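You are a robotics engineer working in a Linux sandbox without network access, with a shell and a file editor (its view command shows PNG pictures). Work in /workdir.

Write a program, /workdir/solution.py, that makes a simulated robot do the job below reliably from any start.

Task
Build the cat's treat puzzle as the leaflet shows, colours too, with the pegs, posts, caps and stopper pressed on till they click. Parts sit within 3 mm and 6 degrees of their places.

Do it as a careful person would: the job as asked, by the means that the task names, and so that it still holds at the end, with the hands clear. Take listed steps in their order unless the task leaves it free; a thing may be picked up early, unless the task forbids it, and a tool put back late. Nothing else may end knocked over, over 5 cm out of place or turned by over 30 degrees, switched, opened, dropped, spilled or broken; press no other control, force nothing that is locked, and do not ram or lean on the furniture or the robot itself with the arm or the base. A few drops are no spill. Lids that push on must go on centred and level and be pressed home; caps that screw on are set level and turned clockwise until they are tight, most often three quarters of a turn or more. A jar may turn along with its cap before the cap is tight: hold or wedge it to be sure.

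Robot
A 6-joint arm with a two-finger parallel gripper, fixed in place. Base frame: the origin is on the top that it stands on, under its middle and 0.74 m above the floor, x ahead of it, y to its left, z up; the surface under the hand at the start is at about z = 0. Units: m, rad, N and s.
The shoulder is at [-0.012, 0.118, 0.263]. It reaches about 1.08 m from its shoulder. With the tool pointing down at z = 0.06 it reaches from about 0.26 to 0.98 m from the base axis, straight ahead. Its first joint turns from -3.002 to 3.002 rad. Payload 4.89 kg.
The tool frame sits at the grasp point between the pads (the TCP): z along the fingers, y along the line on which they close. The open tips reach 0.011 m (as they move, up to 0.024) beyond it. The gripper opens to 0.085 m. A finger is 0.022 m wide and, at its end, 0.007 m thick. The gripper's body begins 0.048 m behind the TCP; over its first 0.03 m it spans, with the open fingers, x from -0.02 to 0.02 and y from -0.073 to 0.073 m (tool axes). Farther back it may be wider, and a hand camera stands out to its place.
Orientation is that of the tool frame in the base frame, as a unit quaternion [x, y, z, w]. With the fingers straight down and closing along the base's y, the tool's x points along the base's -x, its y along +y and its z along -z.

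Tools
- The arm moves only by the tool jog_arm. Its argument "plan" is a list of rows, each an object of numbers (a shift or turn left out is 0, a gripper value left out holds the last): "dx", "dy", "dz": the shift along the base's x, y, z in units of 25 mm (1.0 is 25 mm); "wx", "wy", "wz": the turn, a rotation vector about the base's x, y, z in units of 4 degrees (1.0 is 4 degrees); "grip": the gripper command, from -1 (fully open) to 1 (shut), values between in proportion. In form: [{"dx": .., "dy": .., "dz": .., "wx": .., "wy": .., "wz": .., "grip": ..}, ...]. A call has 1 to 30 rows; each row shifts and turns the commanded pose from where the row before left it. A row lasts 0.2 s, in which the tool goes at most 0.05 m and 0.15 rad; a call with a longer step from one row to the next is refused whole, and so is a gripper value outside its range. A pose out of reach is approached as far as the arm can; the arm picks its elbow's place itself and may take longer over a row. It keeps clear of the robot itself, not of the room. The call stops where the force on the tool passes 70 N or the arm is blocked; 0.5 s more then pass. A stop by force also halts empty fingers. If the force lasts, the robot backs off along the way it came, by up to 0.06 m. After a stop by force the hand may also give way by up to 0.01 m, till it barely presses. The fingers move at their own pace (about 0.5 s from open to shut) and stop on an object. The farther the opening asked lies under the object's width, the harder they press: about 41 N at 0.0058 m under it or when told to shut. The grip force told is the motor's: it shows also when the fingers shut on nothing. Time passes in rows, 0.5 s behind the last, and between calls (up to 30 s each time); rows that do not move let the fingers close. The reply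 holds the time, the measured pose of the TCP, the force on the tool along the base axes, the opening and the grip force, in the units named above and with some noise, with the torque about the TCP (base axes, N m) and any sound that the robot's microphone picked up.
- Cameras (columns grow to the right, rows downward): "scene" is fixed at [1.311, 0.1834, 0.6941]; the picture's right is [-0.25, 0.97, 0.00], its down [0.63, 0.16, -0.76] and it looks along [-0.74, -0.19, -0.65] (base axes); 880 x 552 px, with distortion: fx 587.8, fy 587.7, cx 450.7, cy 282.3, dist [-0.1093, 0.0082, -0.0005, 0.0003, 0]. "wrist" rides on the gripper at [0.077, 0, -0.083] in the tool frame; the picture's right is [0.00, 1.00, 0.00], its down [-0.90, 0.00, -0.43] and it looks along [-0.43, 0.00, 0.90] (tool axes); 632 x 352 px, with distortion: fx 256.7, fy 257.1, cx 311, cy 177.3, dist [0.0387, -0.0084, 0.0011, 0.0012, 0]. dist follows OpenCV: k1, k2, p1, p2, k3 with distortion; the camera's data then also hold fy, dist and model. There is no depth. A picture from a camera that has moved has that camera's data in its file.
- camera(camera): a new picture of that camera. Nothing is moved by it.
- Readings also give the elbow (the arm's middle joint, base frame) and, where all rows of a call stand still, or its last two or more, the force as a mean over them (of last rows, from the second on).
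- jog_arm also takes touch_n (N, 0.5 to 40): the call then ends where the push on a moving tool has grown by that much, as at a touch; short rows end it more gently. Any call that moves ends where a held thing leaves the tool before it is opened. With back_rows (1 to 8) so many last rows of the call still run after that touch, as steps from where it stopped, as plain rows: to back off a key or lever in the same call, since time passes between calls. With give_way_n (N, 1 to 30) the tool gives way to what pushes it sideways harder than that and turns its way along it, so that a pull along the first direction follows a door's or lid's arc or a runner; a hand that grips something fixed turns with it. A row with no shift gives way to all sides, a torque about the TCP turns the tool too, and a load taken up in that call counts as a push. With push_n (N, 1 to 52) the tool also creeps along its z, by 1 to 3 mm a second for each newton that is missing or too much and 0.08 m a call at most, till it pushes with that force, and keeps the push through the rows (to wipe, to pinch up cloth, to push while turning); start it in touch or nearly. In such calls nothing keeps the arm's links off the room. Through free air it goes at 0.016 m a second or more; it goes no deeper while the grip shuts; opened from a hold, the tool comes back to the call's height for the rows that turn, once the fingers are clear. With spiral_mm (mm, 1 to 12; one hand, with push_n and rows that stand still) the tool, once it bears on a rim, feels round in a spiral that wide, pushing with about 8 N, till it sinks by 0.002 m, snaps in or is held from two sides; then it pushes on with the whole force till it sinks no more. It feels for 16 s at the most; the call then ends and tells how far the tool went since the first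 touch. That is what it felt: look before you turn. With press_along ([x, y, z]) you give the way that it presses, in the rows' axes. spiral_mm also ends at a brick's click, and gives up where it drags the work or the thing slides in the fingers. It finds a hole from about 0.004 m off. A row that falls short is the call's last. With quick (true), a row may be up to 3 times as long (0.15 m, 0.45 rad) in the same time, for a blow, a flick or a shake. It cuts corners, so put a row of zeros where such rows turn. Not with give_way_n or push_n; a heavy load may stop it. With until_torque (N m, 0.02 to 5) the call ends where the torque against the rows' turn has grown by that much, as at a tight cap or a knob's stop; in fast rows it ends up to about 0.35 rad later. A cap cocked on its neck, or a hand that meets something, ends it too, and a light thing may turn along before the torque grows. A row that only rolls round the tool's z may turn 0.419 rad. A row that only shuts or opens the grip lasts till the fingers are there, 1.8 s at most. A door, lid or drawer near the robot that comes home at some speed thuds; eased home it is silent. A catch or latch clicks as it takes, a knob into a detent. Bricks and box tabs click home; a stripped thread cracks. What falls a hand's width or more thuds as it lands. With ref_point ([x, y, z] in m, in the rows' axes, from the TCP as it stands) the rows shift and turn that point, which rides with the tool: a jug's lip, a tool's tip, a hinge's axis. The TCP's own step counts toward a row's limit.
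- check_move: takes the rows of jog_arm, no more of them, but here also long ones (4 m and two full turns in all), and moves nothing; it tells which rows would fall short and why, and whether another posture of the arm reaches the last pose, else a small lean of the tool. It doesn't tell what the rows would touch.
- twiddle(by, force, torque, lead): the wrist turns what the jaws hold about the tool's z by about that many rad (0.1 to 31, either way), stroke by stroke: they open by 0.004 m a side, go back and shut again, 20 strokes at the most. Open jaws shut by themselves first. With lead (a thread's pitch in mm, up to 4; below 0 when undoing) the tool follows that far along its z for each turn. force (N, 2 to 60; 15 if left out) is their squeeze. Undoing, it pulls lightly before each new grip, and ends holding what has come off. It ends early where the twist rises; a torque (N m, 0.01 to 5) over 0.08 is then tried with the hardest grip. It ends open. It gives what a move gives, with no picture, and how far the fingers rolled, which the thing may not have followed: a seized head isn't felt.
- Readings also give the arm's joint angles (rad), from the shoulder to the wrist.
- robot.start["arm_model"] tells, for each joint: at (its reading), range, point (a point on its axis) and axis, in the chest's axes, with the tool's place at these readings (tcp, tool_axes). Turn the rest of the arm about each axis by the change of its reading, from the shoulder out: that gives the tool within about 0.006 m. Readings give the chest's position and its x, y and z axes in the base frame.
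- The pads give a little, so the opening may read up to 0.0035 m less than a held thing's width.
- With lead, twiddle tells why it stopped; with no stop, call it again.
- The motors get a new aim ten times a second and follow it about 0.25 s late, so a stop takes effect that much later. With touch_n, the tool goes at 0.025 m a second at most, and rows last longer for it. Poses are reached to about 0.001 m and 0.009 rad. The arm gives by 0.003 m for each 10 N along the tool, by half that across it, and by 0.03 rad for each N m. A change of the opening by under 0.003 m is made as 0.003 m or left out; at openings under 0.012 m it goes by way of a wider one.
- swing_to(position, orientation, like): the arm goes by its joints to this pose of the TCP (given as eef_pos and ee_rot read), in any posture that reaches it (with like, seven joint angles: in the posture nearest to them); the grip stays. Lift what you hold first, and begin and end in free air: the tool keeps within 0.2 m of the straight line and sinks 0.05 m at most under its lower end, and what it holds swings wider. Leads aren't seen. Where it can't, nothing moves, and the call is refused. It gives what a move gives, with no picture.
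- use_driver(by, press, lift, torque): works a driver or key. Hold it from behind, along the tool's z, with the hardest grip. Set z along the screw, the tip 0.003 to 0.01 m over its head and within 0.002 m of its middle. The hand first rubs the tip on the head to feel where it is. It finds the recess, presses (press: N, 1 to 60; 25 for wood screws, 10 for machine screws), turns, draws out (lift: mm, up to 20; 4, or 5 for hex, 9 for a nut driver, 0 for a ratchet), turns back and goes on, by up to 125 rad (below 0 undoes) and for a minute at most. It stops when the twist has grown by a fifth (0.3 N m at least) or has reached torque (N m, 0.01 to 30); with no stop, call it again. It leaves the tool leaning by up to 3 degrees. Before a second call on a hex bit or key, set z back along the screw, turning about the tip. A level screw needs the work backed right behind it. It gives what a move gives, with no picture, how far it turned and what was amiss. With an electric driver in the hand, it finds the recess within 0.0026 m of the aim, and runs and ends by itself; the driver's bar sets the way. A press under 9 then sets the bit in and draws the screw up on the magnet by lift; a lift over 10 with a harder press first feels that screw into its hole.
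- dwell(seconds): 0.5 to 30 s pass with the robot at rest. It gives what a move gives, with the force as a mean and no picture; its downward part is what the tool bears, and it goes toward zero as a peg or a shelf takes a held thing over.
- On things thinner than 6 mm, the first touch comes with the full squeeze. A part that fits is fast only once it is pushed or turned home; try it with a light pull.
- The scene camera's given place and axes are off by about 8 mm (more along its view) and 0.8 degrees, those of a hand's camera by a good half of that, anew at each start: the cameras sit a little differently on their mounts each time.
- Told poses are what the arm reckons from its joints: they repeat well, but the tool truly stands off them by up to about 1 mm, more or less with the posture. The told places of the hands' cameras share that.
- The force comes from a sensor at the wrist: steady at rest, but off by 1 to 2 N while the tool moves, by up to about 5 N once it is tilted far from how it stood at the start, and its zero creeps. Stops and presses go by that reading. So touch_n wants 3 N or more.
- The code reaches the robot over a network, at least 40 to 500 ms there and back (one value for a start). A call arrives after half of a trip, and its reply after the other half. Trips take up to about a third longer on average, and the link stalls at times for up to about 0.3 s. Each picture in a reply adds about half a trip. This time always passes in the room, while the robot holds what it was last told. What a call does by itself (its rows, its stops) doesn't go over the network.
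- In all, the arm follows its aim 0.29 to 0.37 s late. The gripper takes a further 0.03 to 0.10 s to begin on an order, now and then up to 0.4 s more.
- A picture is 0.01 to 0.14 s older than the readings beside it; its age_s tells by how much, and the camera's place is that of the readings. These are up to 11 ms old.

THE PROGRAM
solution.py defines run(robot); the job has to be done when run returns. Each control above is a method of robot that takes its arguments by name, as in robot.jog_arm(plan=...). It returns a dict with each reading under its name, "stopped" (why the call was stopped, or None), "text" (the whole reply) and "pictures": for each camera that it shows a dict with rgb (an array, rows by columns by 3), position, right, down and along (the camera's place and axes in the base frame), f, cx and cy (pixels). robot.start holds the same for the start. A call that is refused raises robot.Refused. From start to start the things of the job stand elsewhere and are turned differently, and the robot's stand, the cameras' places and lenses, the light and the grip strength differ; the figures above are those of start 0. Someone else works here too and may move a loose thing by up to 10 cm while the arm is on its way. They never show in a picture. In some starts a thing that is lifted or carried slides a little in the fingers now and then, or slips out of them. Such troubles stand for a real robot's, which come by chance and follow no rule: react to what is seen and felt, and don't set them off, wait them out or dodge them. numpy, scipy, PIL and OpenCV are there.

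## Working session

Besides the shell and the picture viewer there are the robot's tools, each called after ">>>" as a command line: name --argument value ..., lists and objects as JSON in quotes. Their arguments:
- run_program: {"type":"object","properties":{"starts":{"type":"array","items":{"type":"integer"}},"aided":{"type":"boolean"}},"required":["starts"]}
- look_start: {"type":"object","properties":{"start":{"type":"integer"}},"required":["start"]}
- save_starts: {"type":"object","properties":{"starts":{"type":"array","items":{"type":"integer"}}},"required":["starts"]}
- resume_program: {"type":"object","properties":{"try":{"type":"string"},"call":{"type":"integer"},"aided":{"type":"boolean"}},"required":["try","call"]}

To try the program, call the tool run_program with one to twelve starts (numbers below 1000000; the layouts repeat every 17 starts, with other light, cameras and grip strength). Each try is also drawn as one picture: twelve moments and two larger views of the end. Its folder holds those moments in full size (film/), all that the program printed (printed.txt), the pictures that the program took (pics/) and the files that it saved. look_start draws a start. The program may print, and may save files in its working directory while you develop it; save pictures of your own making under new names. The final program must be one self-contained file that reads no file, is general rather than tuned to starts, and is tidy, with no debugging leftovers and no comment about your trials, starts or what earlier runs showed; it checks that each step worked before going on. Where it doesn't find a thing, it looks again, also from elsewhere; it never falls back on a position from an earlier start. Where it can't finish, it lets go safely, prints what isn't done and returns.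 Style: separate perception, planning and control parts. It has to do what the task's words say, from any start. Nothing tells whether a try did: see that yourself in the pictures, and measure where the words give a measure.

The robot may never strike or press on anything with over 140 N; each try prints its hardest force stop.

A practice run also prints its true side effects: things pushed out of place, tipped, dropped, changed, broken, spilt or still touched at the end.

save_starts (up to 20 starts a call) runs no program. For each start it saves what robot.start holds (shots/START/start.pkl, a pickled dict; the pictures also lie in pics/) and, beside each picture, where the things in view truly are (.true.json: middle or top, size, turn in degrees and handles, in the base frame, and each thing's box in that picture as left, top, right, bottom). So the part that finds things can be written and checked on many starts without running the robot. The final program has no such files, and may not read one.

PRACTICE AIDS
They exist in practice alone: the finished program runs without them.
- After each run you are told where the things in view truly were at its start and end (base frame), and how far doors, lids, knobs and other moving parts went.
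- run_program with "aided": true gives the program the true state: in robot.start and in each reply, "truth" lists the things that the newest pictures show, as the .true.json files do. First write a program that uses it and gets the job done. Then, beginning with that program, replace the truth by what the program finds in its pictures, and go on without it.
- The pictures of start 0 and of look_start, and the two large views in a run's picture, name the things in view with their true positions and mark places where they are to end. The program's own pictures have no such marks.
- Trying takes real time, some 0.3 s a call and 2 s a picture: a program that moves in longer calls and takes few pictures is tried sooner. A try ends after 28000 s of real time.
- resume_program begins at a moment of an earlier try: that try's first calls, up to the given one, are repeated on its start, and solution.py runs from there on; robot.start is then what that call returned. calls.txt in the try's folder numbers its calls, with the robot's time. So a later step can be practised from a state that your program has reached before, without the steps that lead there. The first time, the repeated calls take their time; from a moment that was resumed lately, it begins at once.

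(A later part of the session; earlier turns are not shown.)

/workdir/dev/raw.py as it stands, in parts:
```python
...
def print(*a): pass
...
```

View /workdir/dev/z.png

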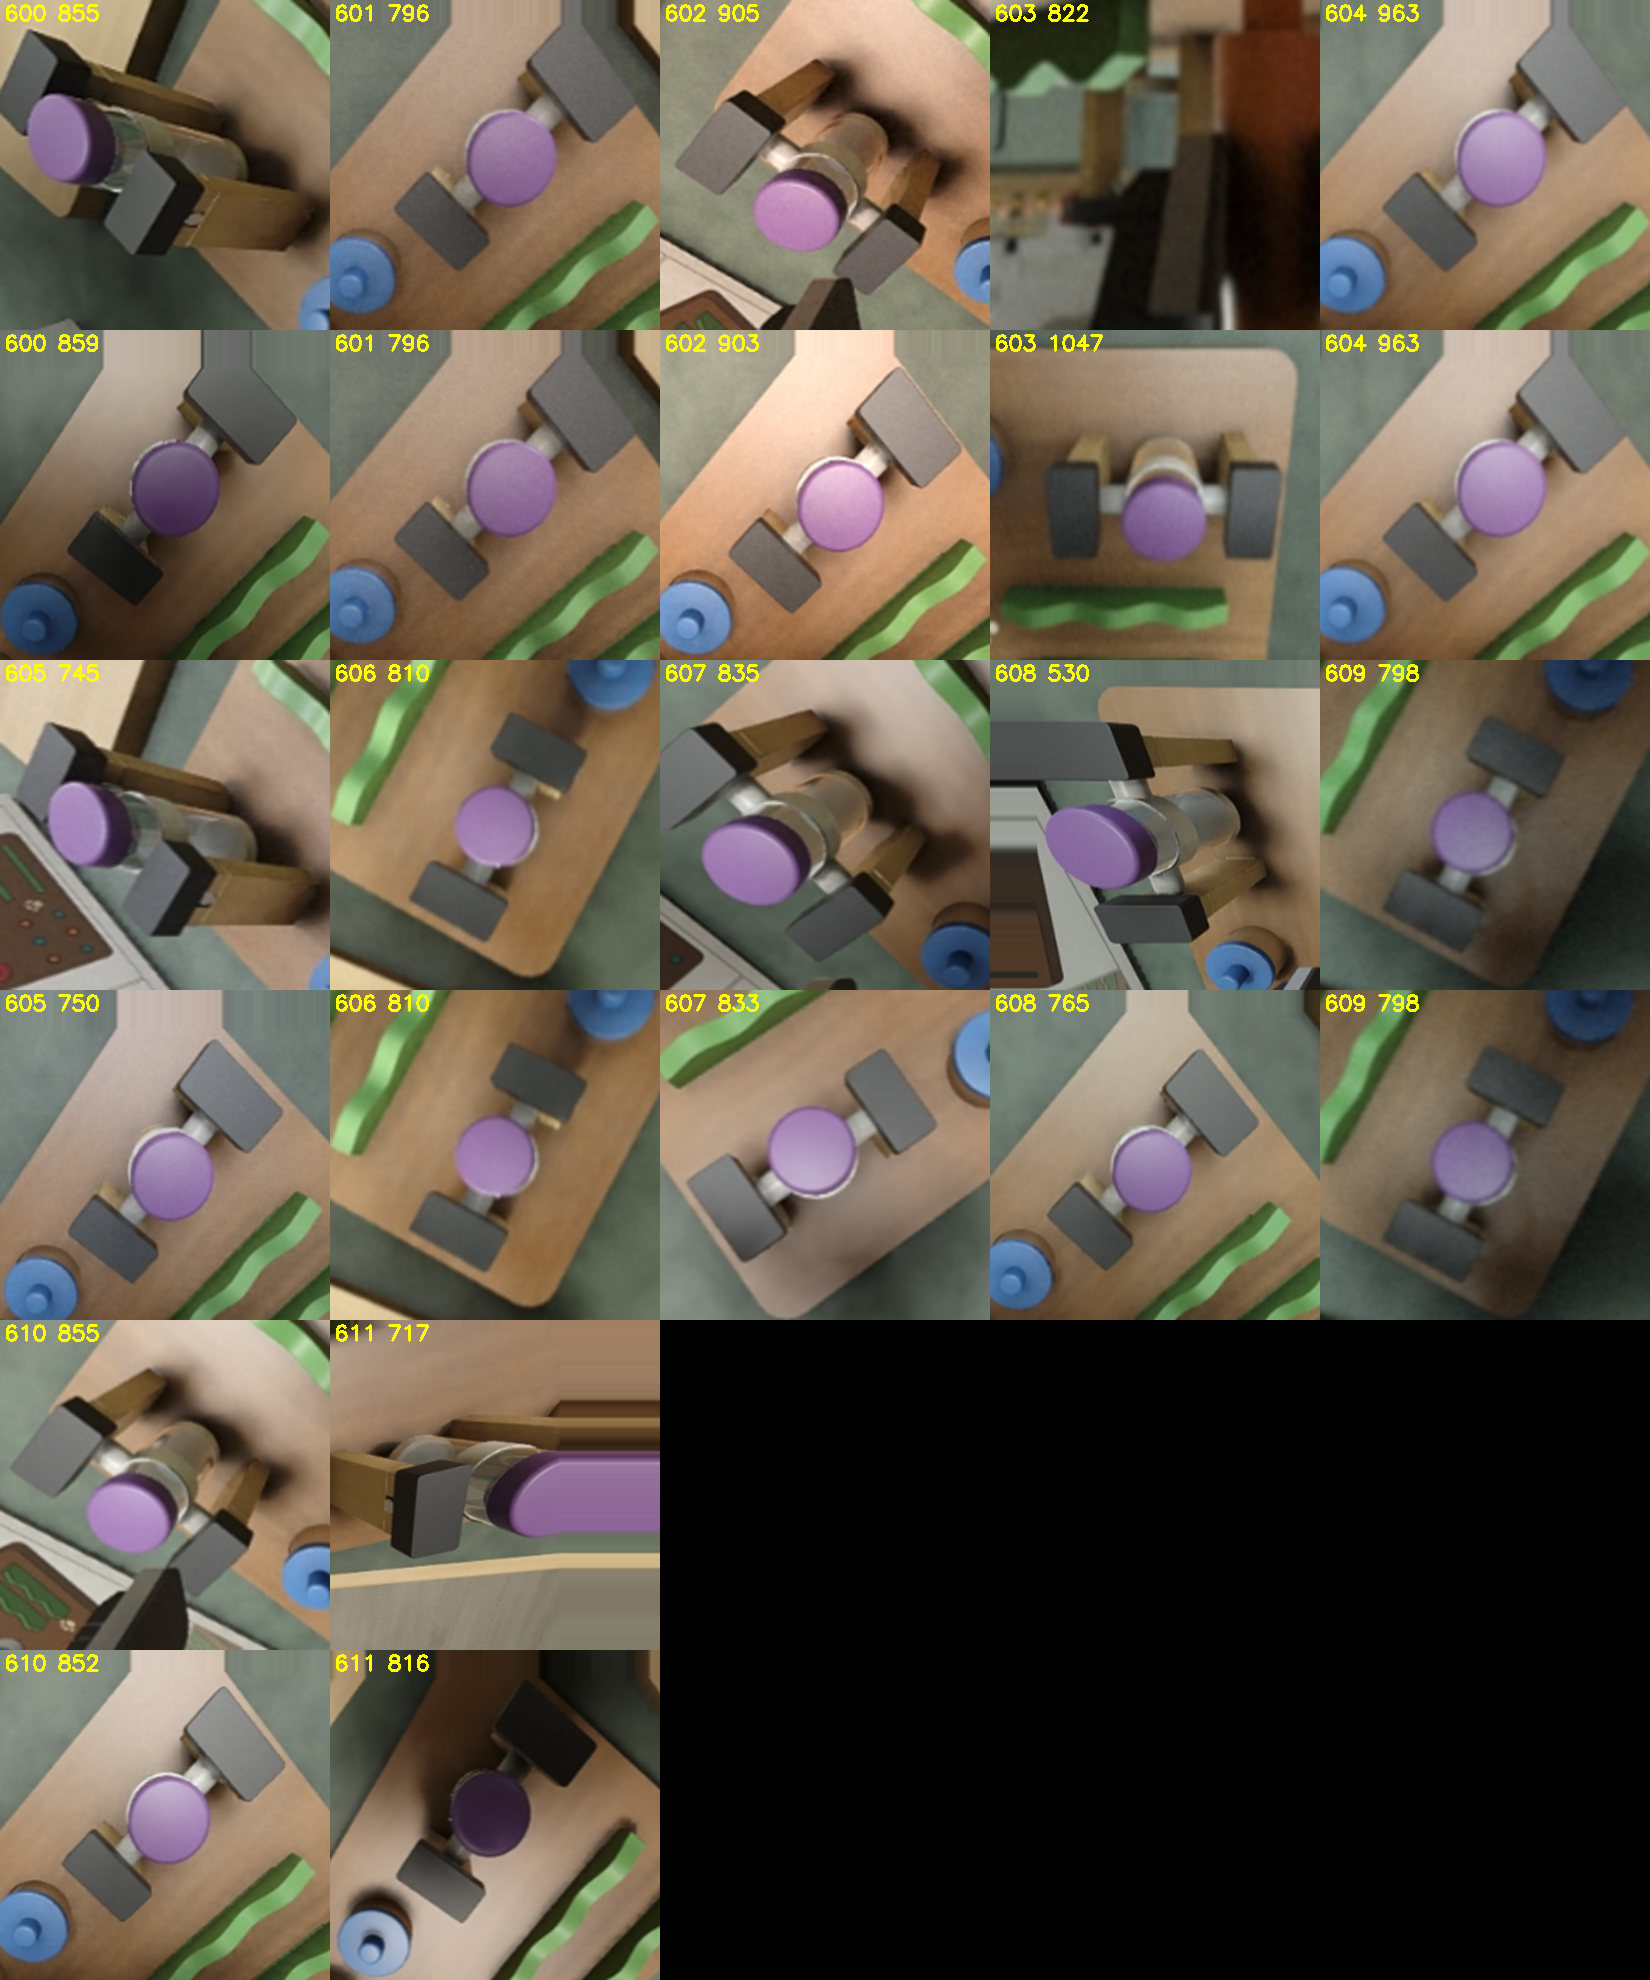

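View /workdir/runs/031_start609/film.png

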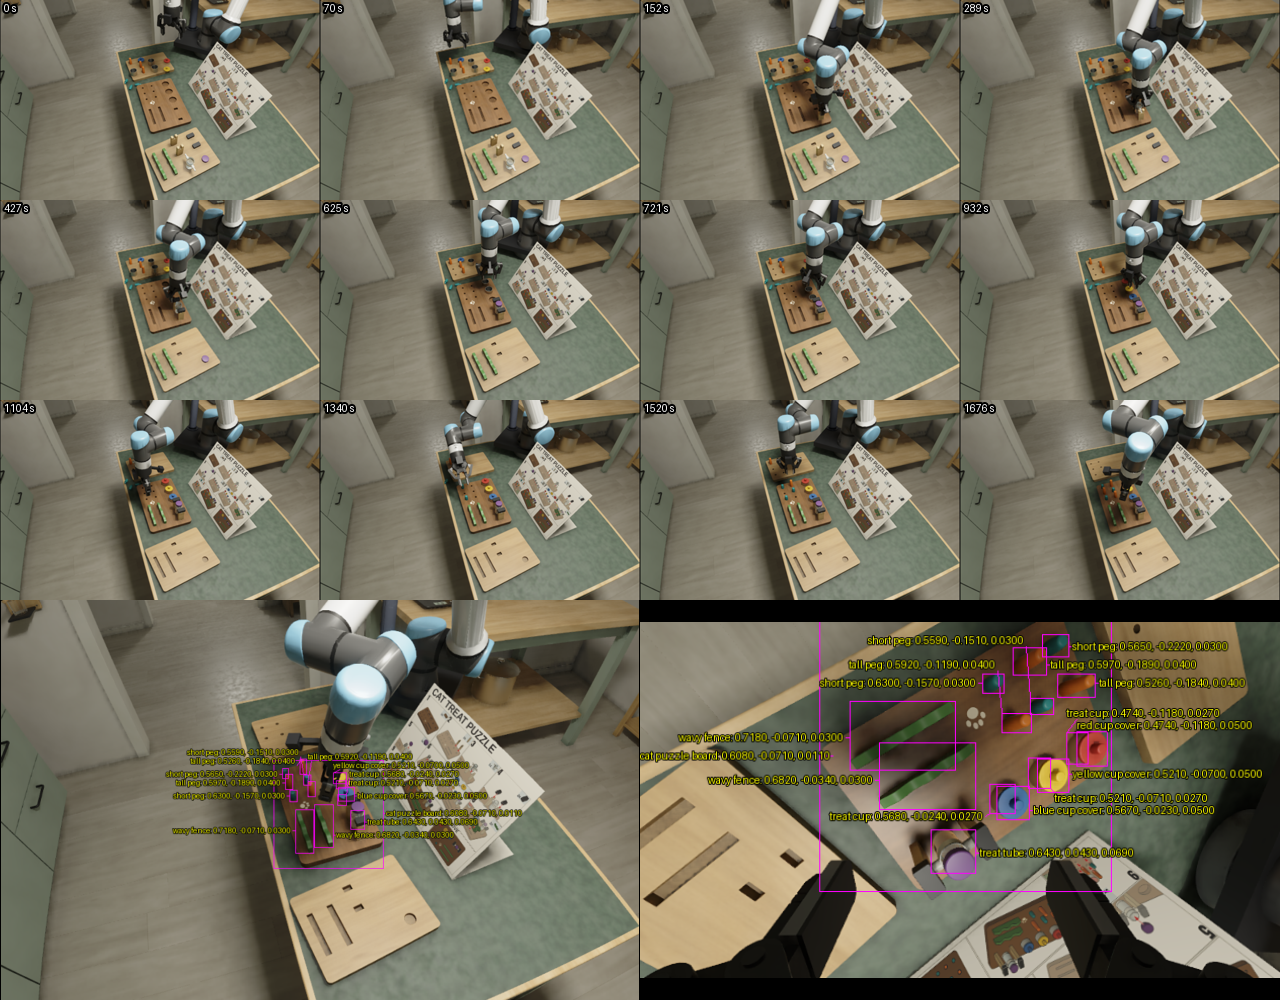

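```bash
cd /workdir && cat runs/031_start609/printed.txt; awk '{print $4}' runs/031_start609/calls.txt | sort | uniq -c; awk 'NF>4' runs/031_start609/calls.txt | head; cat dev/longtaps.py; cat dev/rawpics.py; cat dev/held.py; cat dev/build.sh; cat dev/hook.py
```

```text
setback: the cup has moved
setback: the cup is not where it was
the puzzle is built
    160 camera
     16 check_move
    576 jog_arm
import sys,glob
for run in sys.argv[1:]:
    calls=[l.split() for l in open(run+'/calls.txt')];cams=[int(c[0]) for c in calls if c[3]=='camera']
    print(run,[(a,b) for a,b in zip(cams,cams[1:]) if b-a>24])
import sys,glob,cv2,numpy as np
# usage: rawpics.py RUN cols scale a-b   (camera calls a..b of a run made without the hook)
run,cols,k=sys.argv[1],int(sys.argv[2]),float(sys.argv[3]);lo,hi=map(int,sys.argv[4].split('-'))
calls=[l.split() for l in open(run+'/calls.txt')]
cams=[(int(c[0]),float(c[1])) for c in calls if c[3]=='camera']
files=sorted(glob.glob(run+'/pics/*.png'),key=lambda f:int(f.split('/')[-1].split('_')[0]))
files=[f for f in files if not f.split('/')[-1].startswith('000_')]
assert len(files)==len(cams),(len(files),len(cams))
ims=[]
for (i,t),f in zip(cams,files):
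    if lo<=i<=hi and 'wrist' in f:
        im=cv2.resize(cv2.imread(f),None,fx=k,fy=k,interpolation=cv2.INTER_AREA)
        cv2.putText(im,f'{i} {t:.0f}s',(4,16),0,0.5,(0,255,255),2);ims.append(im)
while len(ims)%cols: ims.append(np.zeros_like(ims[0]))
cv2.imwrite('dev/z.png',np.vstack([np.hstack(ims[i:i+cols]) for i in range(0,len(ims),cols)]));print(len(ims))
# held.py RUN cols a-b : crops of the wrist pictures between calls a..b in which the fingers are nearly shut
import sys,glob,cv2,numpy as np
run,cols=sys.argv[1],int(sys.argv[2]);lo,hi=map(int,sys.argv[3].split('-'))
calls=[l.split() for l in open(run+'/calls.txt')];cams=[(int(c[0]),float(c[1])) for c in calls if c[3]=='camera']
files=[f for f in sorted(glob.glob(run+'/pics/*.png'),key=lambda f:int(f.split('/')[-1].split('_')[0])) if '/000_' not in f]
ims=[]
for (i,t),f in zip(cams,files):
    if lo<=i<=hi and 'wrist' in f:
        im=cv2.imread(f)
        if np.median(im[290:340,255:275])<60 and np.median(im[290:340,370:390])<60:
            im=cv2.resize(im[120:280,260:380],None,fx=2,fy=2,interpolation=cv2.INTER_CUBIC);cv2.putText(im,f'{i} {t:.0f}s',(4,16),0,0.5,(0,255,255),2);ims.append(im)
while len(ims)%cols: ims.append(np.zeros_like(ims[0]))
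cv2.imwrite('dev/z.png',np.vstack([np.hstack(ims[i:i+cols]) for i in range(0,len(ims),cols)]));print(len(ims))
cd /workdir
if [ $# -eq 0 ]; then cat src/*.py | grep -v '# DEV$' > solution.py; else cat src/*.py > solution.py; fi
for h in "$@"; do cat dev/$h.py >> solution.py; done
python -c "import ast;ast.parse(open('/workdir/solution.py').read())" && wc -l solution.py


import pickle, time, traceback
class Recorder:
    def __init__(self, robot):
        self.robot, self.Refused, self.start = robot, robot.Refused, robot.start
        self.file, self.count, self.waited, self.t0 = open("log00.pkl", "wb"), 0, 0.0, time.time()
        self.save("start", {}, robot.start)
    def save(self, name, args, reply):
        if isinstance(reply, dict):
            reply = dict(reply)
            reply["pictures"] = {c: {**p, "rgb": cv2.imencode(".png", p["rgb"], [cv2.IMWRITE_PNG_COMPRESSION, 1])[1]} for c, p in (reply.get("pictures") or {}).items()}
        pickle.dump((name, args, reply), self.file); self.file.flush()
        if self.file.tell() > 30e6:
            self.file = open("log%02d.pkl" % (int(self.file.name[3:5]) + 1), "wb")
    def __getattr__(self, name):
        def call(**args):
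            t = time.time(); self.count += 1
            try:
                reply = getattr(self.robot, name)(**args)
            except self.robot.Refused as e:
                self.save(name, args, "refused " + str(e)); print("REFUSED", name, e); raise
            self.waited += time.time() - t
            self.save(name, args, reply)
            return reply
        return call
_run, _print = run, print
def run(robot):
    global print
    rec = Recorder(robot)
    trace = open("trace.txt", "w")
    def print(*a):
        _print(f"[{rec.count}]", *a, flush=True, file=trace)
        if str(a[0]).startswith(("not done", "the puzzle", "giving")): _print(str(a[0])[:60])
    np.set_printoptions(suppress=True, linewidth=160, precision=2)
    try:
        _run(rec)
    except Exception:
        _print(traceback.format_exc()[-500:]); _print(traceback.format_exc(), file=trace, flush=True)
    _print(f"calls {rec.count} real {time.time()-rec.t0:.0f}s waited {rec.waited:.0f}s began {time.strftime('%H:%M:%S', time.gmtime(rec.t0))}")

_fin, _sur = Builder.finish, Surveyor.map_parts
def map_parts(self, *a):
    if not hasattr(self, "first"): self.first = Thing(LEAFLET, self.table.leaflet.pose.copy())
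    return _sur(self, *a)
def finish(self):
    _fin(self)
    s = self.surveyor
    if s.face_leaflet(self.table.leaflet.pose): _print("leaflet %.0f mm %.0f deg" % (np.linalg.norm(self.table.leaflet.centre - s.first.centre) * 1e3, gap(self.table.leaflet.pose, s.first.pose)[1] / DEG))
Builder.finish, Surveyor.map_parts = finish, map_parts
```

```bash
cd /workdir && export OMP_NUM_THREADS=1 && ls runs/023_start216 | head -20; python - <<'EOF'
import pickle,glob,numpy as np
np.set_printoptions(suppress=True,precision=1,linewidth=170)
def calls(run):
    for f in sorted(glob.glob(run+'/log*.pkl')):
        with open(f,'rb') as h:
            while True:
                try: yield pickle.load(h)
                except EOFError: break
                except Exception as e: print('bad',e); break
for run in sorted(glob.glob('runs/02[1-9]_start*')+glob.glob('runs/030_start*')):
    for i,(n,a,r) in enumerate(calls(run)):
        if isinstance(r,dict) and r.get('stopped') and ('70' in str(r['stopped']) or 'block' in str(r['stopped'])) and 'touch' not in str(r['stopped']) and 'went since' not in str(r['stopped']):
            print(run,i,n,{k:(len(v) if k=='plan' else v) for k,v in a.items()},a.get('plan',[0])[0],str(r['stopped'])[:150],np.array(r['ft_force']))
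EOF
```

```text
calls.txt
film
film.png
log00.pkl
log01.pkl
log02.pkl
pics
printed.txt
solution.py
trace.txt
runs/021_start37 956 jog_arm {'plan': 10, 'push_n': 38, 'press_along': [0, 0, -1]} {'dx': 0.0} stopped in row 3: the force on the tool passed its limit at 70 N (the readings are from after the stop); the commanded pose is now the measured one [ 0.3 -0.1  0.8]
runs/023_start216 763 jog_arm {'plan': 10, 'push_n': 38, 'press_along': [0, 0, -1]} {'dx': 0.0} stopped in row 3: the force on the tool passed its limit at 70 N (the readings are from after the stop); the commanded pose is now the measured one [-1.5  1.   1.1]
```

```bash
cd /workdir && python - <<'EOF'
calls=[l.split() for l in open('runs/031_start609/calls.txt')]
t=0;line=''
for c in calls:
    d=float(c[1])-t;t=float(c[1])
    if c[3]=='camera': print(line+f' CAM{c[0]}@{t:.0f}');line=''
    else: line+=f' {d:.1f}'+('c' if c[3]=='check_move' else '')
print(line)
EOF
```

```text
 1.6 CAM2@2
 6.0 CAM4@8
 3.5 CAM6@13
 3.6 CAM8@17
 4.2 CAM10@21
 CAM11@22
 6.0 CAM13@29
 CAM14@30
 3.5 CAM16@34
 3.6 CAM18@38
 3.6 CAM20@42
 4.3 CAM22@46
 5.1 CAM24@52
 4.0 CAM26@56
 4.0 CAM28@61
 2.2 CAM30@63
 6.5 CAM32@70
 2.5 CAM34@73
 7.2 CAM36@81
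 4.0 CAM38@85
 CAM39@106
 4.2 CAM41@111
 2.5 CAM43@114
 5.6 2.0 2.6 1.9 CAM48@126
 3.1 1.7 1.6 5.1 4.9 1.7 CAM55@145
 1.9 1.7 3.3 2.8 2.7 1.7 1.5 1.6 2.4 1.9 CAM66@167
 2.1 2.3 CAM69@172
 0.8c 2.1 CAM72@175
 2.4 2.0 0.5c 2.5 1.8 CAM78@185
 3.5 2.0 1.6 5.4 5.5 5.3 CAM85@209
 1.8 1.8 3.2 2.7 2.8 1.8 1.6 1.5 2.4 2.0 CAM96@231
 2.1 2.7 CAM99@236
 3.4 CAM101@240
 3.7 2.0 2.0 2.4 CAM106@250
 2.7 2.0 1.7 5.2 6.0 6.0 3.0 1.6 CAM115@279
 2.0 1.8 3.9 2.8 1.5 1.6 1.5 1.7 2.3 CAM125@298
 1.9 CAM127@301
 2.5 2.1 CAM130@306
 2.4 CAM132@309
 4.6 1.9 2.0 4.4 1.6 CAM138@324
 2.0 1.9 2.3 5.1 4.5 1.5 CAM145@342
 2.1 2.5 2.7 2.8 2.7 1.9 1.6 1.5 2.3 1.8 CAM156@364
 1.8 2.2 CAM159@368
 2.5 CAM161@371
 2.3 1.7 2.0 4.2 CAM166@382
 2.1 2.0 2.2 5.7 6.6 4.7 1.5 CAM174@407
 2.1 1.8 5.3 2.8 2.7 1.8 1.9 1.5 2.3 1.7 CAM185@432
 2.0 3.0 CAM188@437
 2.3 CAM190@440
 3.9 1.8 2.0 4.4 CAM195@452
 2.1 2.0 2.3 4.6 4.5 5.9 3.7 1.6 CAM204@480
 2.1 2.5 2.7 2.8 1.7 1.5 1.5 2.3 CAM213@497
 2.0 3.0 CAM216@503
 2.4 CAM218@506
 4.0 1.7 2.0 3.6 CAM223@517
 2.5 1.9 2.3 4.7 4.5 1.4 CAM230@535
 1.9 1.5 1.5 1.7 3.1 2.8 1.5 1.6 2.4 CAM240@553
 2.8 CAM242@557
 1.9 2.3 CAM245@561
 2.5 CAM247@564
 3.2 1.7 1.9 3.6 CAM252@575
 2.6 2.0 2.2 4.7 4.3 4.4 3.8 CAM260@599
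 2.0 1.8 2.4 5.8 2.8 1.6 1.5 1.7 2.4 CAM270@622
 2.8 CAM272@625
 1.8 3.1 CAM275@630
 2.5 CAM277@634
 2.5 1.7 1.9 3.6 CAM282@644
 2.7 CAM284@647
 1.8 1.6 CAM287@651
 3.3 CAM289@654
 CAM290@656
 1.9 CAM292@658
 2.6 CAM294@661
 2.7 1.8 2.6 3.5 CAM299@672
 2.5 1.9 2.2 6.2 5.5 6.7 1.4 1.5 CAM308@701
 1.9 1.8 3.3 2.8 1.5 1.6 1.7 2.3 CAM317@718
 2.9 CAM319@721
 1.9 2.7 CAM322@726
 0.7c 2.2 CAM325@730
 4.6 1.9 2.8 3.9 CAM330@744
 2.3 1.8 1.5 5.8 5.9 2.5 CAM337@764
 2.1 2.8 2.8 1.5 1.5 1.5 2.3 CAM345@779
 2.6 CAM347@782
 2.2 0.5c 2.8 CAM351@788
 0.9c 5.2 CAM354@794
 4.4 1.9 0.4c 2.4 3.8 1.5 1.6 CAM362@811
 1.9 1.9 1.9 1.6 0.6c 5.3 5.8 2.9 1.5 CAM372@835
 1.9 1.7 2.7 2.8 1.6 1.5 1.5 2.4 CAM381@851
 2.5 CAM383@854
 2.1 2.6 CAM386@859
 2.4 CAM388@862
 4.7 2.0 2.6 3.9 1.5 1.6 CAM395@879
 2.3 2.0 1.5 6.3 5.8 5.7 6.8 2.4 1.6 CAM405@914
 2.2 2.7 2.7 1.6 1.4 1.7 2.4 CAM413@929
 2.6 CAM415@932
 2.1 3.0 CAM418@938
 4.6 CAM420@943
 9.5 2.0 2.6 3.7 CAM425@961
 2.8 1.7 1.5 5.2 5.4 5.2 1.3 1.5 CAM434@986
 2.1 3.2 2.7 1.5 2.0 2.3 2.4 1.7 1.6 CAM444@1006
 3.2 CAM446@1010
 4.1 CAM448@1015
 CAM449@1016
 0.8c 2.5 CAM452@1020
 0.8c 4.3 CAM455@1025
 2.4 2.0 0.6c 1.9 3.7 1.5 1.5 1.6 CAM464@1041
 1.9 2.3 1.9 1.5 0.5c 5.2 5.5 5.7 2.0 1.6 1.5 1.5 CAM477@1072
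 2.2 3.2 2.7 1.5 1.5 1.5 1.6 2.3 2.5 1.7 1.8 CAM489@1095
 2.4 CAM491@1098
 4.8 CAM493@1103
 CAM494@1104
 2.3 CAM496@1107
 3.3 CAM498@1111
 2.5 CAM500@1114
 4.8 CAM502@1119
 2.5 CAM504@1122
 2.7 2.9 4.7 CAM508@1133
 2.3 2.0 1.8 11.2 4.8 4.8 1.5 CAM516@1162
 2.5 2.3 1.5 2.4 2.5 CAM522@1174
 2.1 1.6 CAM525@1178
 4.1 CAM527@1182
 5.5 CAM529@1188
 2.6 2.0 0.5c 2.9 4.2 1.5 CAM536@1202
 2.5 1.9 1.6 4.1 3.5 3.5 3.6 3.6 1.5 1.6 CAM547@1230
 1.9 1.8 3.0 2.7 2.8 1.8 1.6 1.5 2.5 2.3 CAM558@1252
 2.0 2.8 CAM561@1258
 4.1 CAM563@1262
 3.2 CAM565@1266
 2.8 1.8 0.6c 2.9 4.8 CAM571@1279
 2.3 1.8 1.6 0.5c 4.2 3.6 3.6 3.5 3.6 2.6 1.5 1.6 CAM584@1310
 1.9 1.6 1.8 2.3 2.3 2.6 2.7 2.7 1.7 1.8 1.5 1.5 2.4 2.2 CAM599@1340
 2.0 3.7 CAM602@1346
 4.0 CAM604@1350
 3.2 CAM606@1354
 2.3 2.0 0.5c 5.1 4.7 CAM612@1369
 2.3 2.0 1.5 0.6c 4.3 3.7 3.5 3.9 3.6 1.8 CAM623@1397
 2.0 1.6 2.9 2.7 2.7 2.8 1.9 1.7 2.5 CAM633@1418
 2.5 1.9 3.0 CAM637@1426
 2.5 CAM639@1429
 4.1 CAM641@1433
 2.4 2.0 2.0 3.5 CAM646@1444
 3.1 3.1 1.5 2.0 2.3 2.4 CAM653@1459
 2.1 2.1 CAM656@1463
 2.4 CAM658@1466
 5.2 1.9 1.9 2.9 CAM663@1478
 2.9 1.7 1.5 4.3 3.8 3.0 1.6 1.5 CAM672@1499
 2.2 3.0 2.7 2.8 1.7 1.4 1.7 2.4 2.3 CAM682@1520
 2.1 2.2 CAM685@1525
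 2.5 CAM687@1528
 2.9 1.9 1.9 3.0 CAM692@1538
 2.8 1.8 1.5 4.3 3.9 3.7 4.5 1.9 CAM701@1563
 2.1 3.3 2.7 1.5 1.5 1.5 2.3 2.4 CAM710@1580
 2.0 2.7 CAM713@1586
 2.6 CAM715@1589
 2.6 1.9 2.6 3.0 CAM720@1599
 2.9 1.7 1.5 5.3 5.0 5.7 6.0 1.5 1.6 CAM730@1631
 2.0 1.5 1.9 2.9 2.7 2.8 1.6 1.6 1.7 1.5 2.5 2.4 1.7 2.4 CAM745@1660
 4.1 CAM747@1665
 3.4 CAM749@1669
 2.6 CAM751@1672
 4.4
```

```bash
cd /workdir && export OMP_NUM_THREADS=1 && grep -h -A5 "  press " runs/02[1-9]_start*/trace.txt runs/030_start*/trace.txt | grep -E "press|push" | cut -c1-110 | head -120; python - <<'EOF'
import pickle,glob,numpy as np
np.set_printoptions(suppress=True,precision=1,linewidth=170)
def calls(run):
    for f in sorted(glob.glob(run+'/log*.pkl')):
        with open(f,'rb') as h:
            while True:
                try: yield pickle.load(h)
                except EOFError: break
for run,k in (('runs/021_start37',956),('runs/023_start216',763)):
    for i,(n,a,r) in enumerate(calls(run)):
        if k-3<=i<=k+3 and n=='jog_arm':
            print(i,{k:(len(v) if k=='plan' else v) for k,v in a.items()},r['clock'],np.array(r['eef_pos'])*1e3,np.array(r['ft_force']),r.get('mean force'),r.get('heard'),str(r['stopped'])[:90])
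            if i==k: print(r['text'][:900])
EOF
```

```text
[508]    press (-92, -76, 10) touch 5.1
[509]       push 25 0.3 [-3.12  0.48 19.04] True
[954]    press (-46, -76, 10) touch 5.4
[955]       push 25 3.8 [-1.93  0.43 20.38] False
[956]       push 38 -0.2 [-3.45  2.88 29.  ] True
[781]    press (-92, -22, 10) touch 6.5
[782]       push 25 6.0 [-1.83  2.72 22.21] False
[783]       push 38 5.7 [-2.09  4.8  36.55] False
[784]       push 52 4.3 [-4.3   6.82 50.07] False
[712]    press (-138, -22, 10) touch 5.7
[713]       push 25 5.0 [-1.91  1.7  22.39] False
[714]       push 38 4.8 [-3.16  2.16 37.11] False
[715]       push 52 4.3 [-4.69  3.37 51.27] False
[761]    press (-46, -22, 10) touch 5.5
[762]       push 25 4.0 [-0.73  1.01 21.76] False
[763]       push 38 0.7 [-1.54  2.93 28.11] True
954 {'plan': 11, 'touch_n': 4} 1917.7 [ 448.7 -524.6   79.2] [0.1 0.2 1.8] None None stopped in row 9: the force on the tool changed by as much as was asked; the commanded pos
955 {'plan': 10, 'push_n': 25, 'press_along': [0, 0, -1]} 1920.7 [ 449.4 -526.5   77.6] [-2.3  1.1 24.5] [-1.73, 1.03, 21.48] None None
956 {'plan': 10, 'push_n': 38, 'press_along': [0, 0, -1]} 1922.0 [ 449.6 -525.8   73.6] [ 0.3 -0.1  0.8] [-3.25, 3.48, 30.1] snap stopped in row 3: the force on the tool passed its limit at 70 N (the readings are from af
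clock: 1922.0
eef_pos: [0.4496, -0.5258, 0.0736]
ee_rot: [-0.004, 1.0, 0.002, 0.002]
ft_force: [0.3, -0.1, 0.8]
mean force: [-3.25, 3.48, 30.1]
ft_torque: [0.01, 0.05, 0.0]
width: 0.0
finger_force: 30.3
joint angles: [-1.141, 0.674, 0.0, 1.688, 2.36, 1.566, -1.15]
elbow: [0.1771, -0.2379, 0.595]
joints allow a turn about the tool's z of: [4.189, -1.92]
chest position: [-0.0, 0.0002, 0.2629]
chest axes: [[1.0, 0.0, 0.0], [0.0, 1.0, 0.0], [0.0, 0.0, 1.0]]
heard: snap
stops so far: 1, the hardest at 70 N
stopped in row 3: the force on the tool passed its limit at 70 N (the readings are from after the stop); the commanded pose is now the measured one
957 {'plan': 4} 1923.7 [ 449.5 -525.7   83. ] [-0.1  0.7  0. ] None None None
958 {'plan': 6} 1925.9 [ 449.4 -525.8  108.5] [-0.3  0.3  0.5] None None None
959 {'plan': 6} 1928.0 [ 449.3 -525.4  143.3] [0.4 0.4 0.3] None None None
761 {'plan': 12, 'touch_n': 4} 1408.2 [ 481.4 -476.4   99.4] [-0.6  0.4  0.7] None None stopped in row 10: the force on the tool changed by as much as was asked; the commanded po
762 {'plan': 10, 'push_n': 25, 'press_along': [0, 0, -1]} 1411.0 [ 481.8 -478.1   97.9] [-1.2  3.4 26.5] [-1.23, 2.21, 21.76] None None
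763 {'plan': 10, 'push_n': 38, 'press_along': [0, 0, -1]} 1412.1 [ 481.7 -477.1   94.6] [-1.5  1.   1.1] [-2.04, 4.13, 28.11] snap stopped in row 3: the force on the tool passed its limit at 70 N (the readings are from af
clock: 1412.1
eef_pos: [0.4817, -0.4771, 0.0946]
ee_rot: [0.918, -0.396, 0.001, 0.0]
ft_force: [-1.5, 1.0, 1.1]
mean force: [-2.04, 4.13, 28.11]
ft_torque: [-0.14, -0.19, 0.0]
width: 0.0
finger_force: 24.9
joint angles: [-1.059, 0.609, 0.0, 1.74, 2.349, 1.567, 2.896]
elbow: [0.1849, -0.2091, 0.6121]
joints allow a turn about the tool's z of: [0.175, -5.934]
chest position: [0.0, 0.0, 0.263]
chest axes: [[1.0, 0.0, 0.0], [0.0, 1.0, 0.0], [0.0, 0.0, 1.0]]
heard: snap
stops so far: 1, the hardest at 70 N
stopped in row 3: the force on the tool passed its limit at 70 N (the readings are from after the stop); the commanded pose is now the measured one
764 {'plan': 4} 1413.7 [ 481.6 -476.9  103.8] [-1.   1.4 -0.6] None None None
765 {'plan': 6} 1415.7 [ 481.6 -476.8  128.2] [-1.2  0.7 -0.7] None None None
766 {'plan': 5} 1417.4 [ 481.6 -476.7  144.3] [-1.2  1.1  0.3] None None None
```

```bash
cd /workdir && export OMP_NUM_THREADS=1 && python - <<'EOF'
calls=[l.split() for l in open('runs/031_start603/calls.txt')]
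t=0;line=''
for c in calls[:330]:
    d=float(c[1])-t;t=float(c[1])
    if c[3]=='camera': print(line+f' CAM{c[0]}@{t:.0f}');line=''
    else: line+=f' {d:.1f}'+('c' if c[3]=='check_move' else '')
EOF
python dev/rawpics.py runs/031_start603 5 0.55 40-260
```

```text
 1.7 CAM2@2
 5.8 CAM4@8
 3.2 CAM6@11
 3.1 CAM8@15
 3.7 CAM10@18
 CAM11@19
 6.7 CAM13@26
 CAM14@26
 3.5 CAM16@30
 3.2 CAM18@33
 3.2 CAM20@36
 4.1 CAM22@41
 6.4 CAM24@47
 3.5 CAM26@51
 2.8 CAM28@54
 2.5 CAM30@57
 5.7 CAM32@63
 0.4c 1.4 CAM35@65
 0.4c 5.6 CAM38@71
 0.4c 3.3 CAM41@75
 CAM42@105
 3.5 CAM44@109
 2.8 CAM46@112
 2.0 CAM48@114
 5.7 CAM50@120
 2.7 CAM52@123
 4.0 CAM54@127
 2.1 CAM56@129
 2.0 0.3c 4.4 2.1 1.2 CAM62@139
 1.5 1.2 4.0 1.6 1.2 1.4c 4.9 5.0 5.0 5.0 5.2 3.0 1.2 CAM76@180
 2.0 2.0 1.2 2.0 2.1 CAM82@189
 1.8 3.0 CAM85@194
 0.4c 2.6 CAM88@197
 0.4c 2.0 CAM91@200
 1.2c 1.7 CAM94@203
 2.1 CAM96@206
 5.0 CAM98@211
 0.3c 1.8 CAM101@213
 2.0 5.8 3.2 1.2 CAM106@226
 1.4 2.0 1.4 1.2 6.1 5.2 5.2 5.1 5.7 5.4 1.4 1.2 CAM119@267
 2.0 1.9 1.2 2.0 2.0 CAM125@276
 1.8 1.2 CAM128@280
 3.6 CAM130@283
 5.1 CAM132@289
 2.4 1.6 4.3 3.2 CAM137@300
 2.3 CAM139@303
 1.6 2.5 CAM142@307
 2.0 CAM144@309
 5.0 CAM146@314
 CAM147@321
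 1.5 CAM149@323
 2.0 CAM151@325
 2.0 1.6 2.1 1.3 CAM156@332
 2.8 1.6 1.2 5.6 5.3 2.6 CAM163@352
 1.4 1.6 2.9 2.4 1.4 1.2 1.2 1.3 1.9 1.7 CAM174@369
 1.7 1.6 CAM177@372
 2.8 CAM179@375
 5.0 CAM181@381
 2.3 1.6 1.9 3.2 CAM186@390
 1.4 1.2 2.0 1.4 1.2 0.2c 3.7 3.2 3.1 3.2 3.3 3.2 2.8 CAM200@420
 1.9 1.2 1.2 CAM204@424
 1.7 1.8 17.5 1.2 2.7 1.2 CAM211@451
 1.7 1.7 17.4 1.2 2.2 0.2c 1.3 4.0 1.2 1.2 CAM222@483
 1.5 1.2 1.6 1.7 17.5 1.2 2.2 4.7 1.4 CAM232@516
 1.9 2.6 CAM235@521
 4.4 3.2 3.5 3.2 1.4 1.2 1.2 CAM243@539
 2.1 2.3 1.1 2.2 CAM248@547
 1.6 4.0 CAM251@553
 2.5 CAM253@555
 2.7 CAM255@558
 4.2 CAM257@563
 3.6 CAM259@566
 0.3c 3.4 CAM262@570
 2.9 CAM264@573
 6.1 CAM266@580
 0.4c 6.8 1.8 CAM270@589
 0.3c 3.5 CAM273@593
 0.3c 3.4 CAM276@597
 17.5 CAM278@614
 2.2 CAM280@617
 2.0 2.9 CAM283@622
 2.8 1.6 1.2 4.3 3.6 3.8 2.8 1.2 CAM292@643
 1.5 1.4 3.0 2.4 2.4 1.4 1.2 1.2 2.0 1.6 CAM303@662
 1.8 2.6 CAM306@666
 7.1 1.0 CAM309@675
 3.4 1.5 5.3 2.0 1.2 CAM315@688
 2.8 1.4 1.2 5.0 5.1 6.2 4.1 1.1 CAM324@715
50
```

View /workdir/dev/z.png

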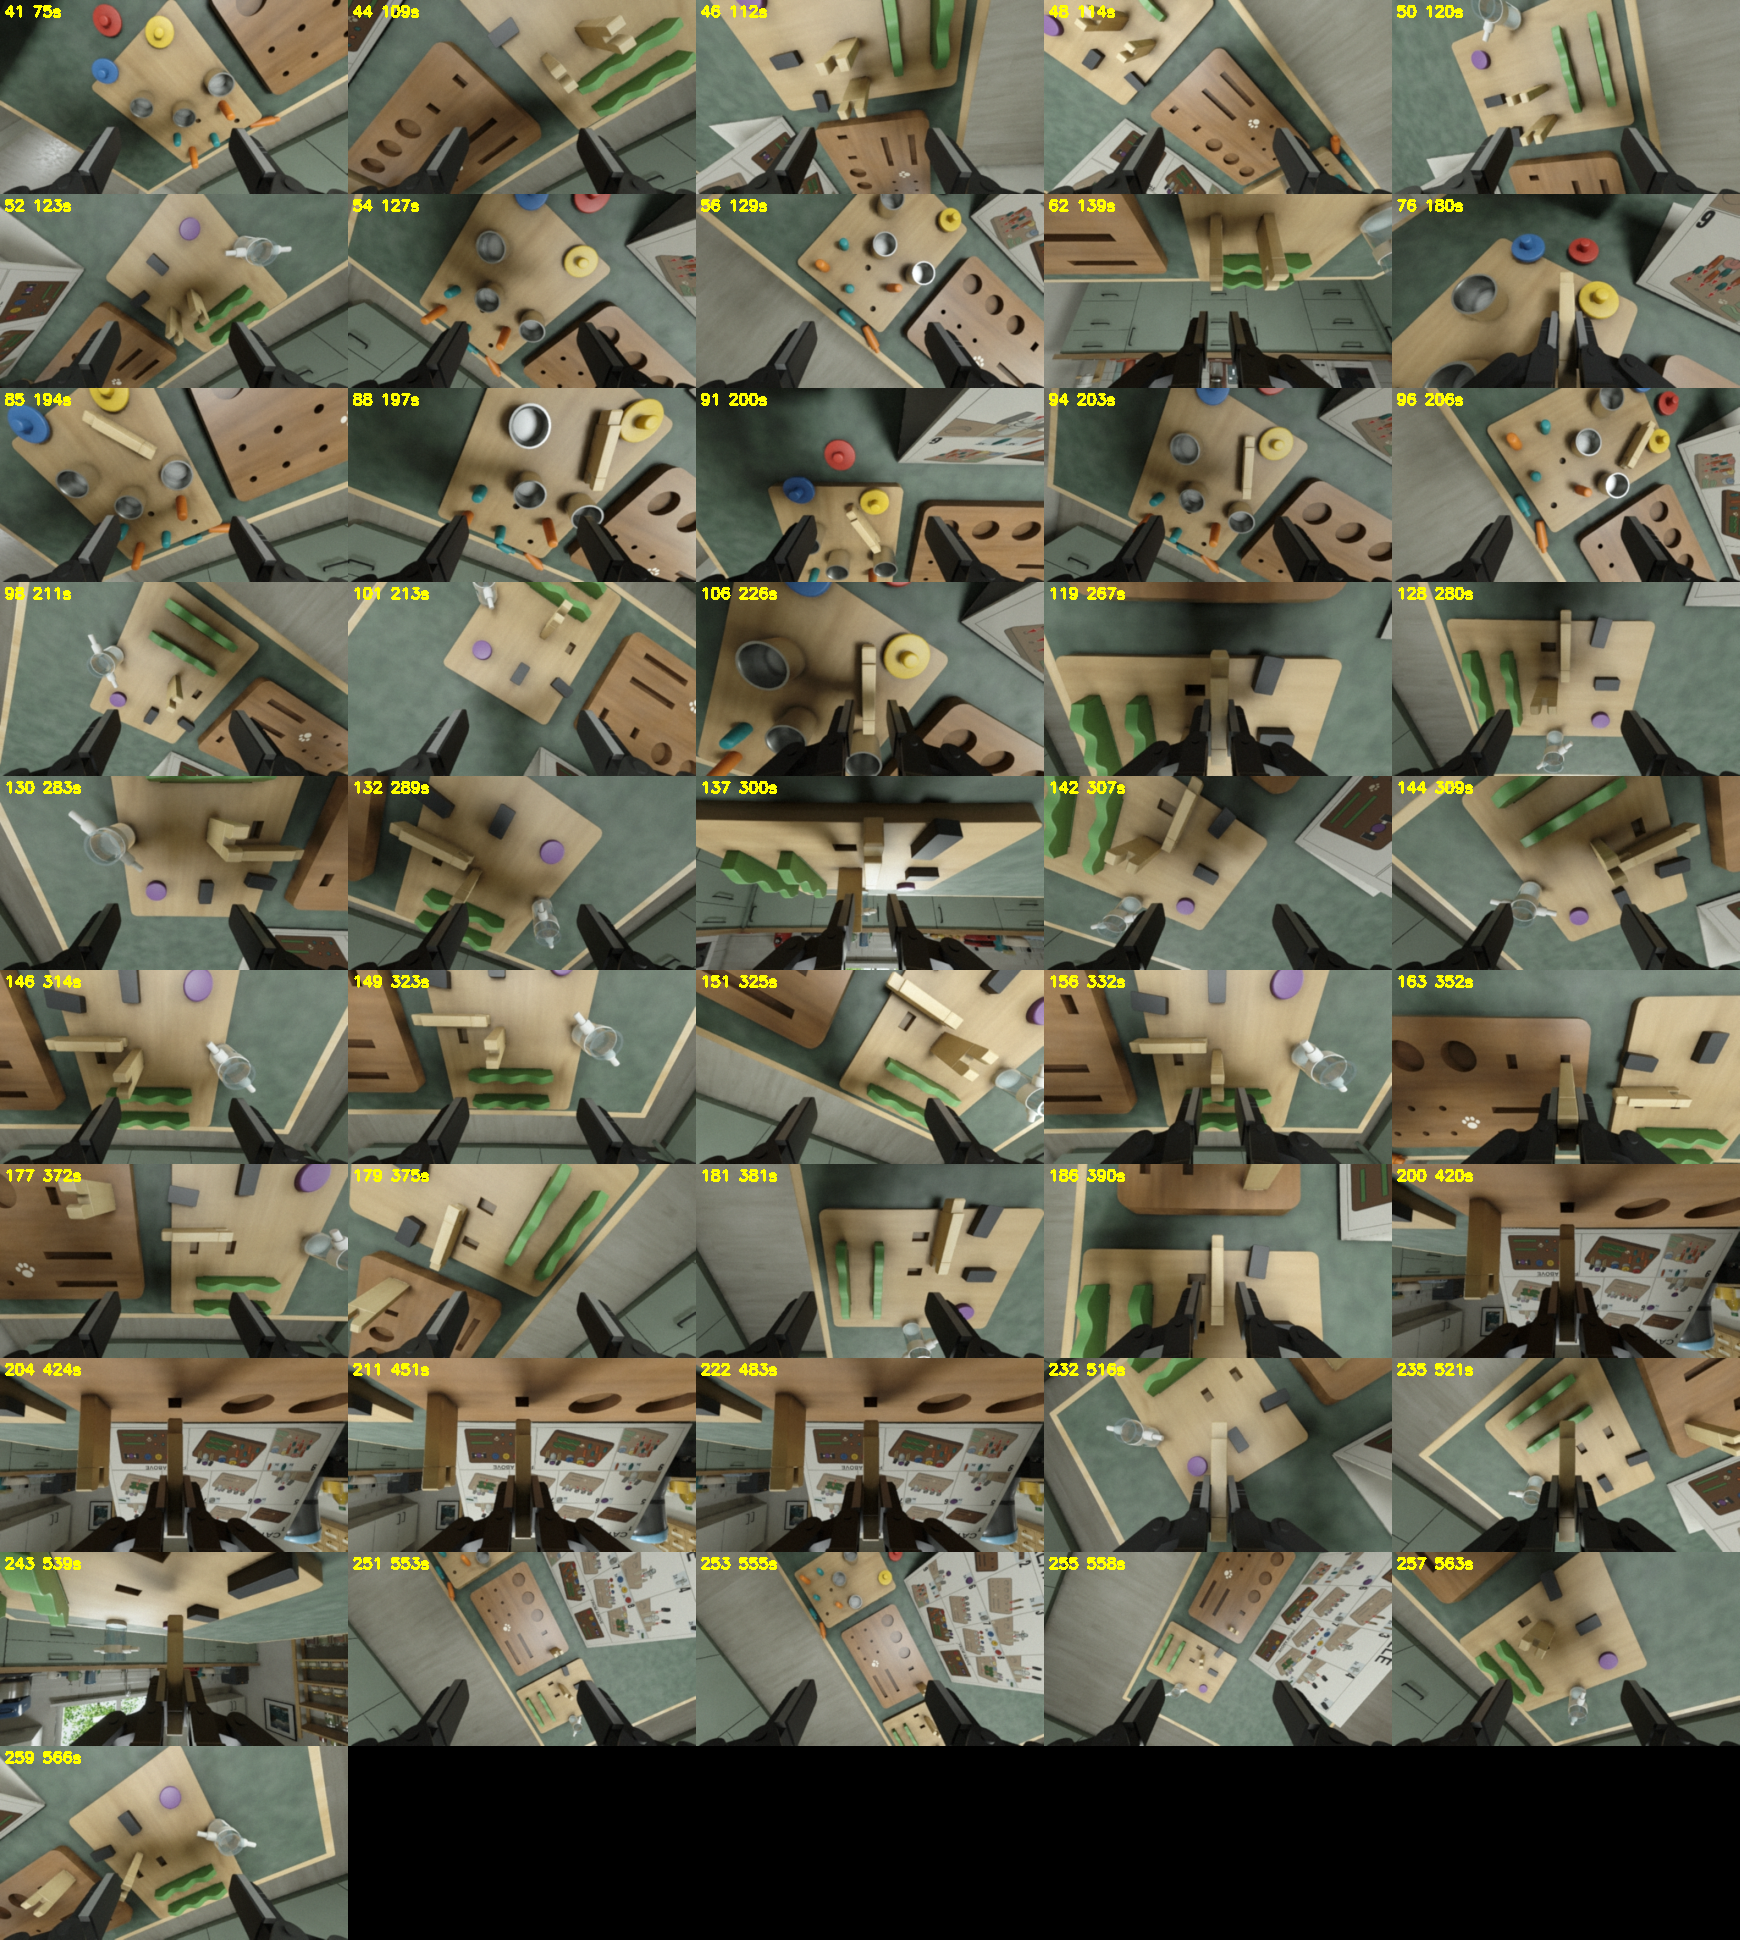

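```bash
cd /workdir && export OMP_NUM_THREADS=1 && python dev/rawpics.py runs/031_start603 3 1.0 44-62; ls runs | grep -E "start(8|25|42|59|76|93|212|229|246|314|399|416|518|535)$"
```

```text
9
017_start8
023_start212
028_start518
029_start518
```

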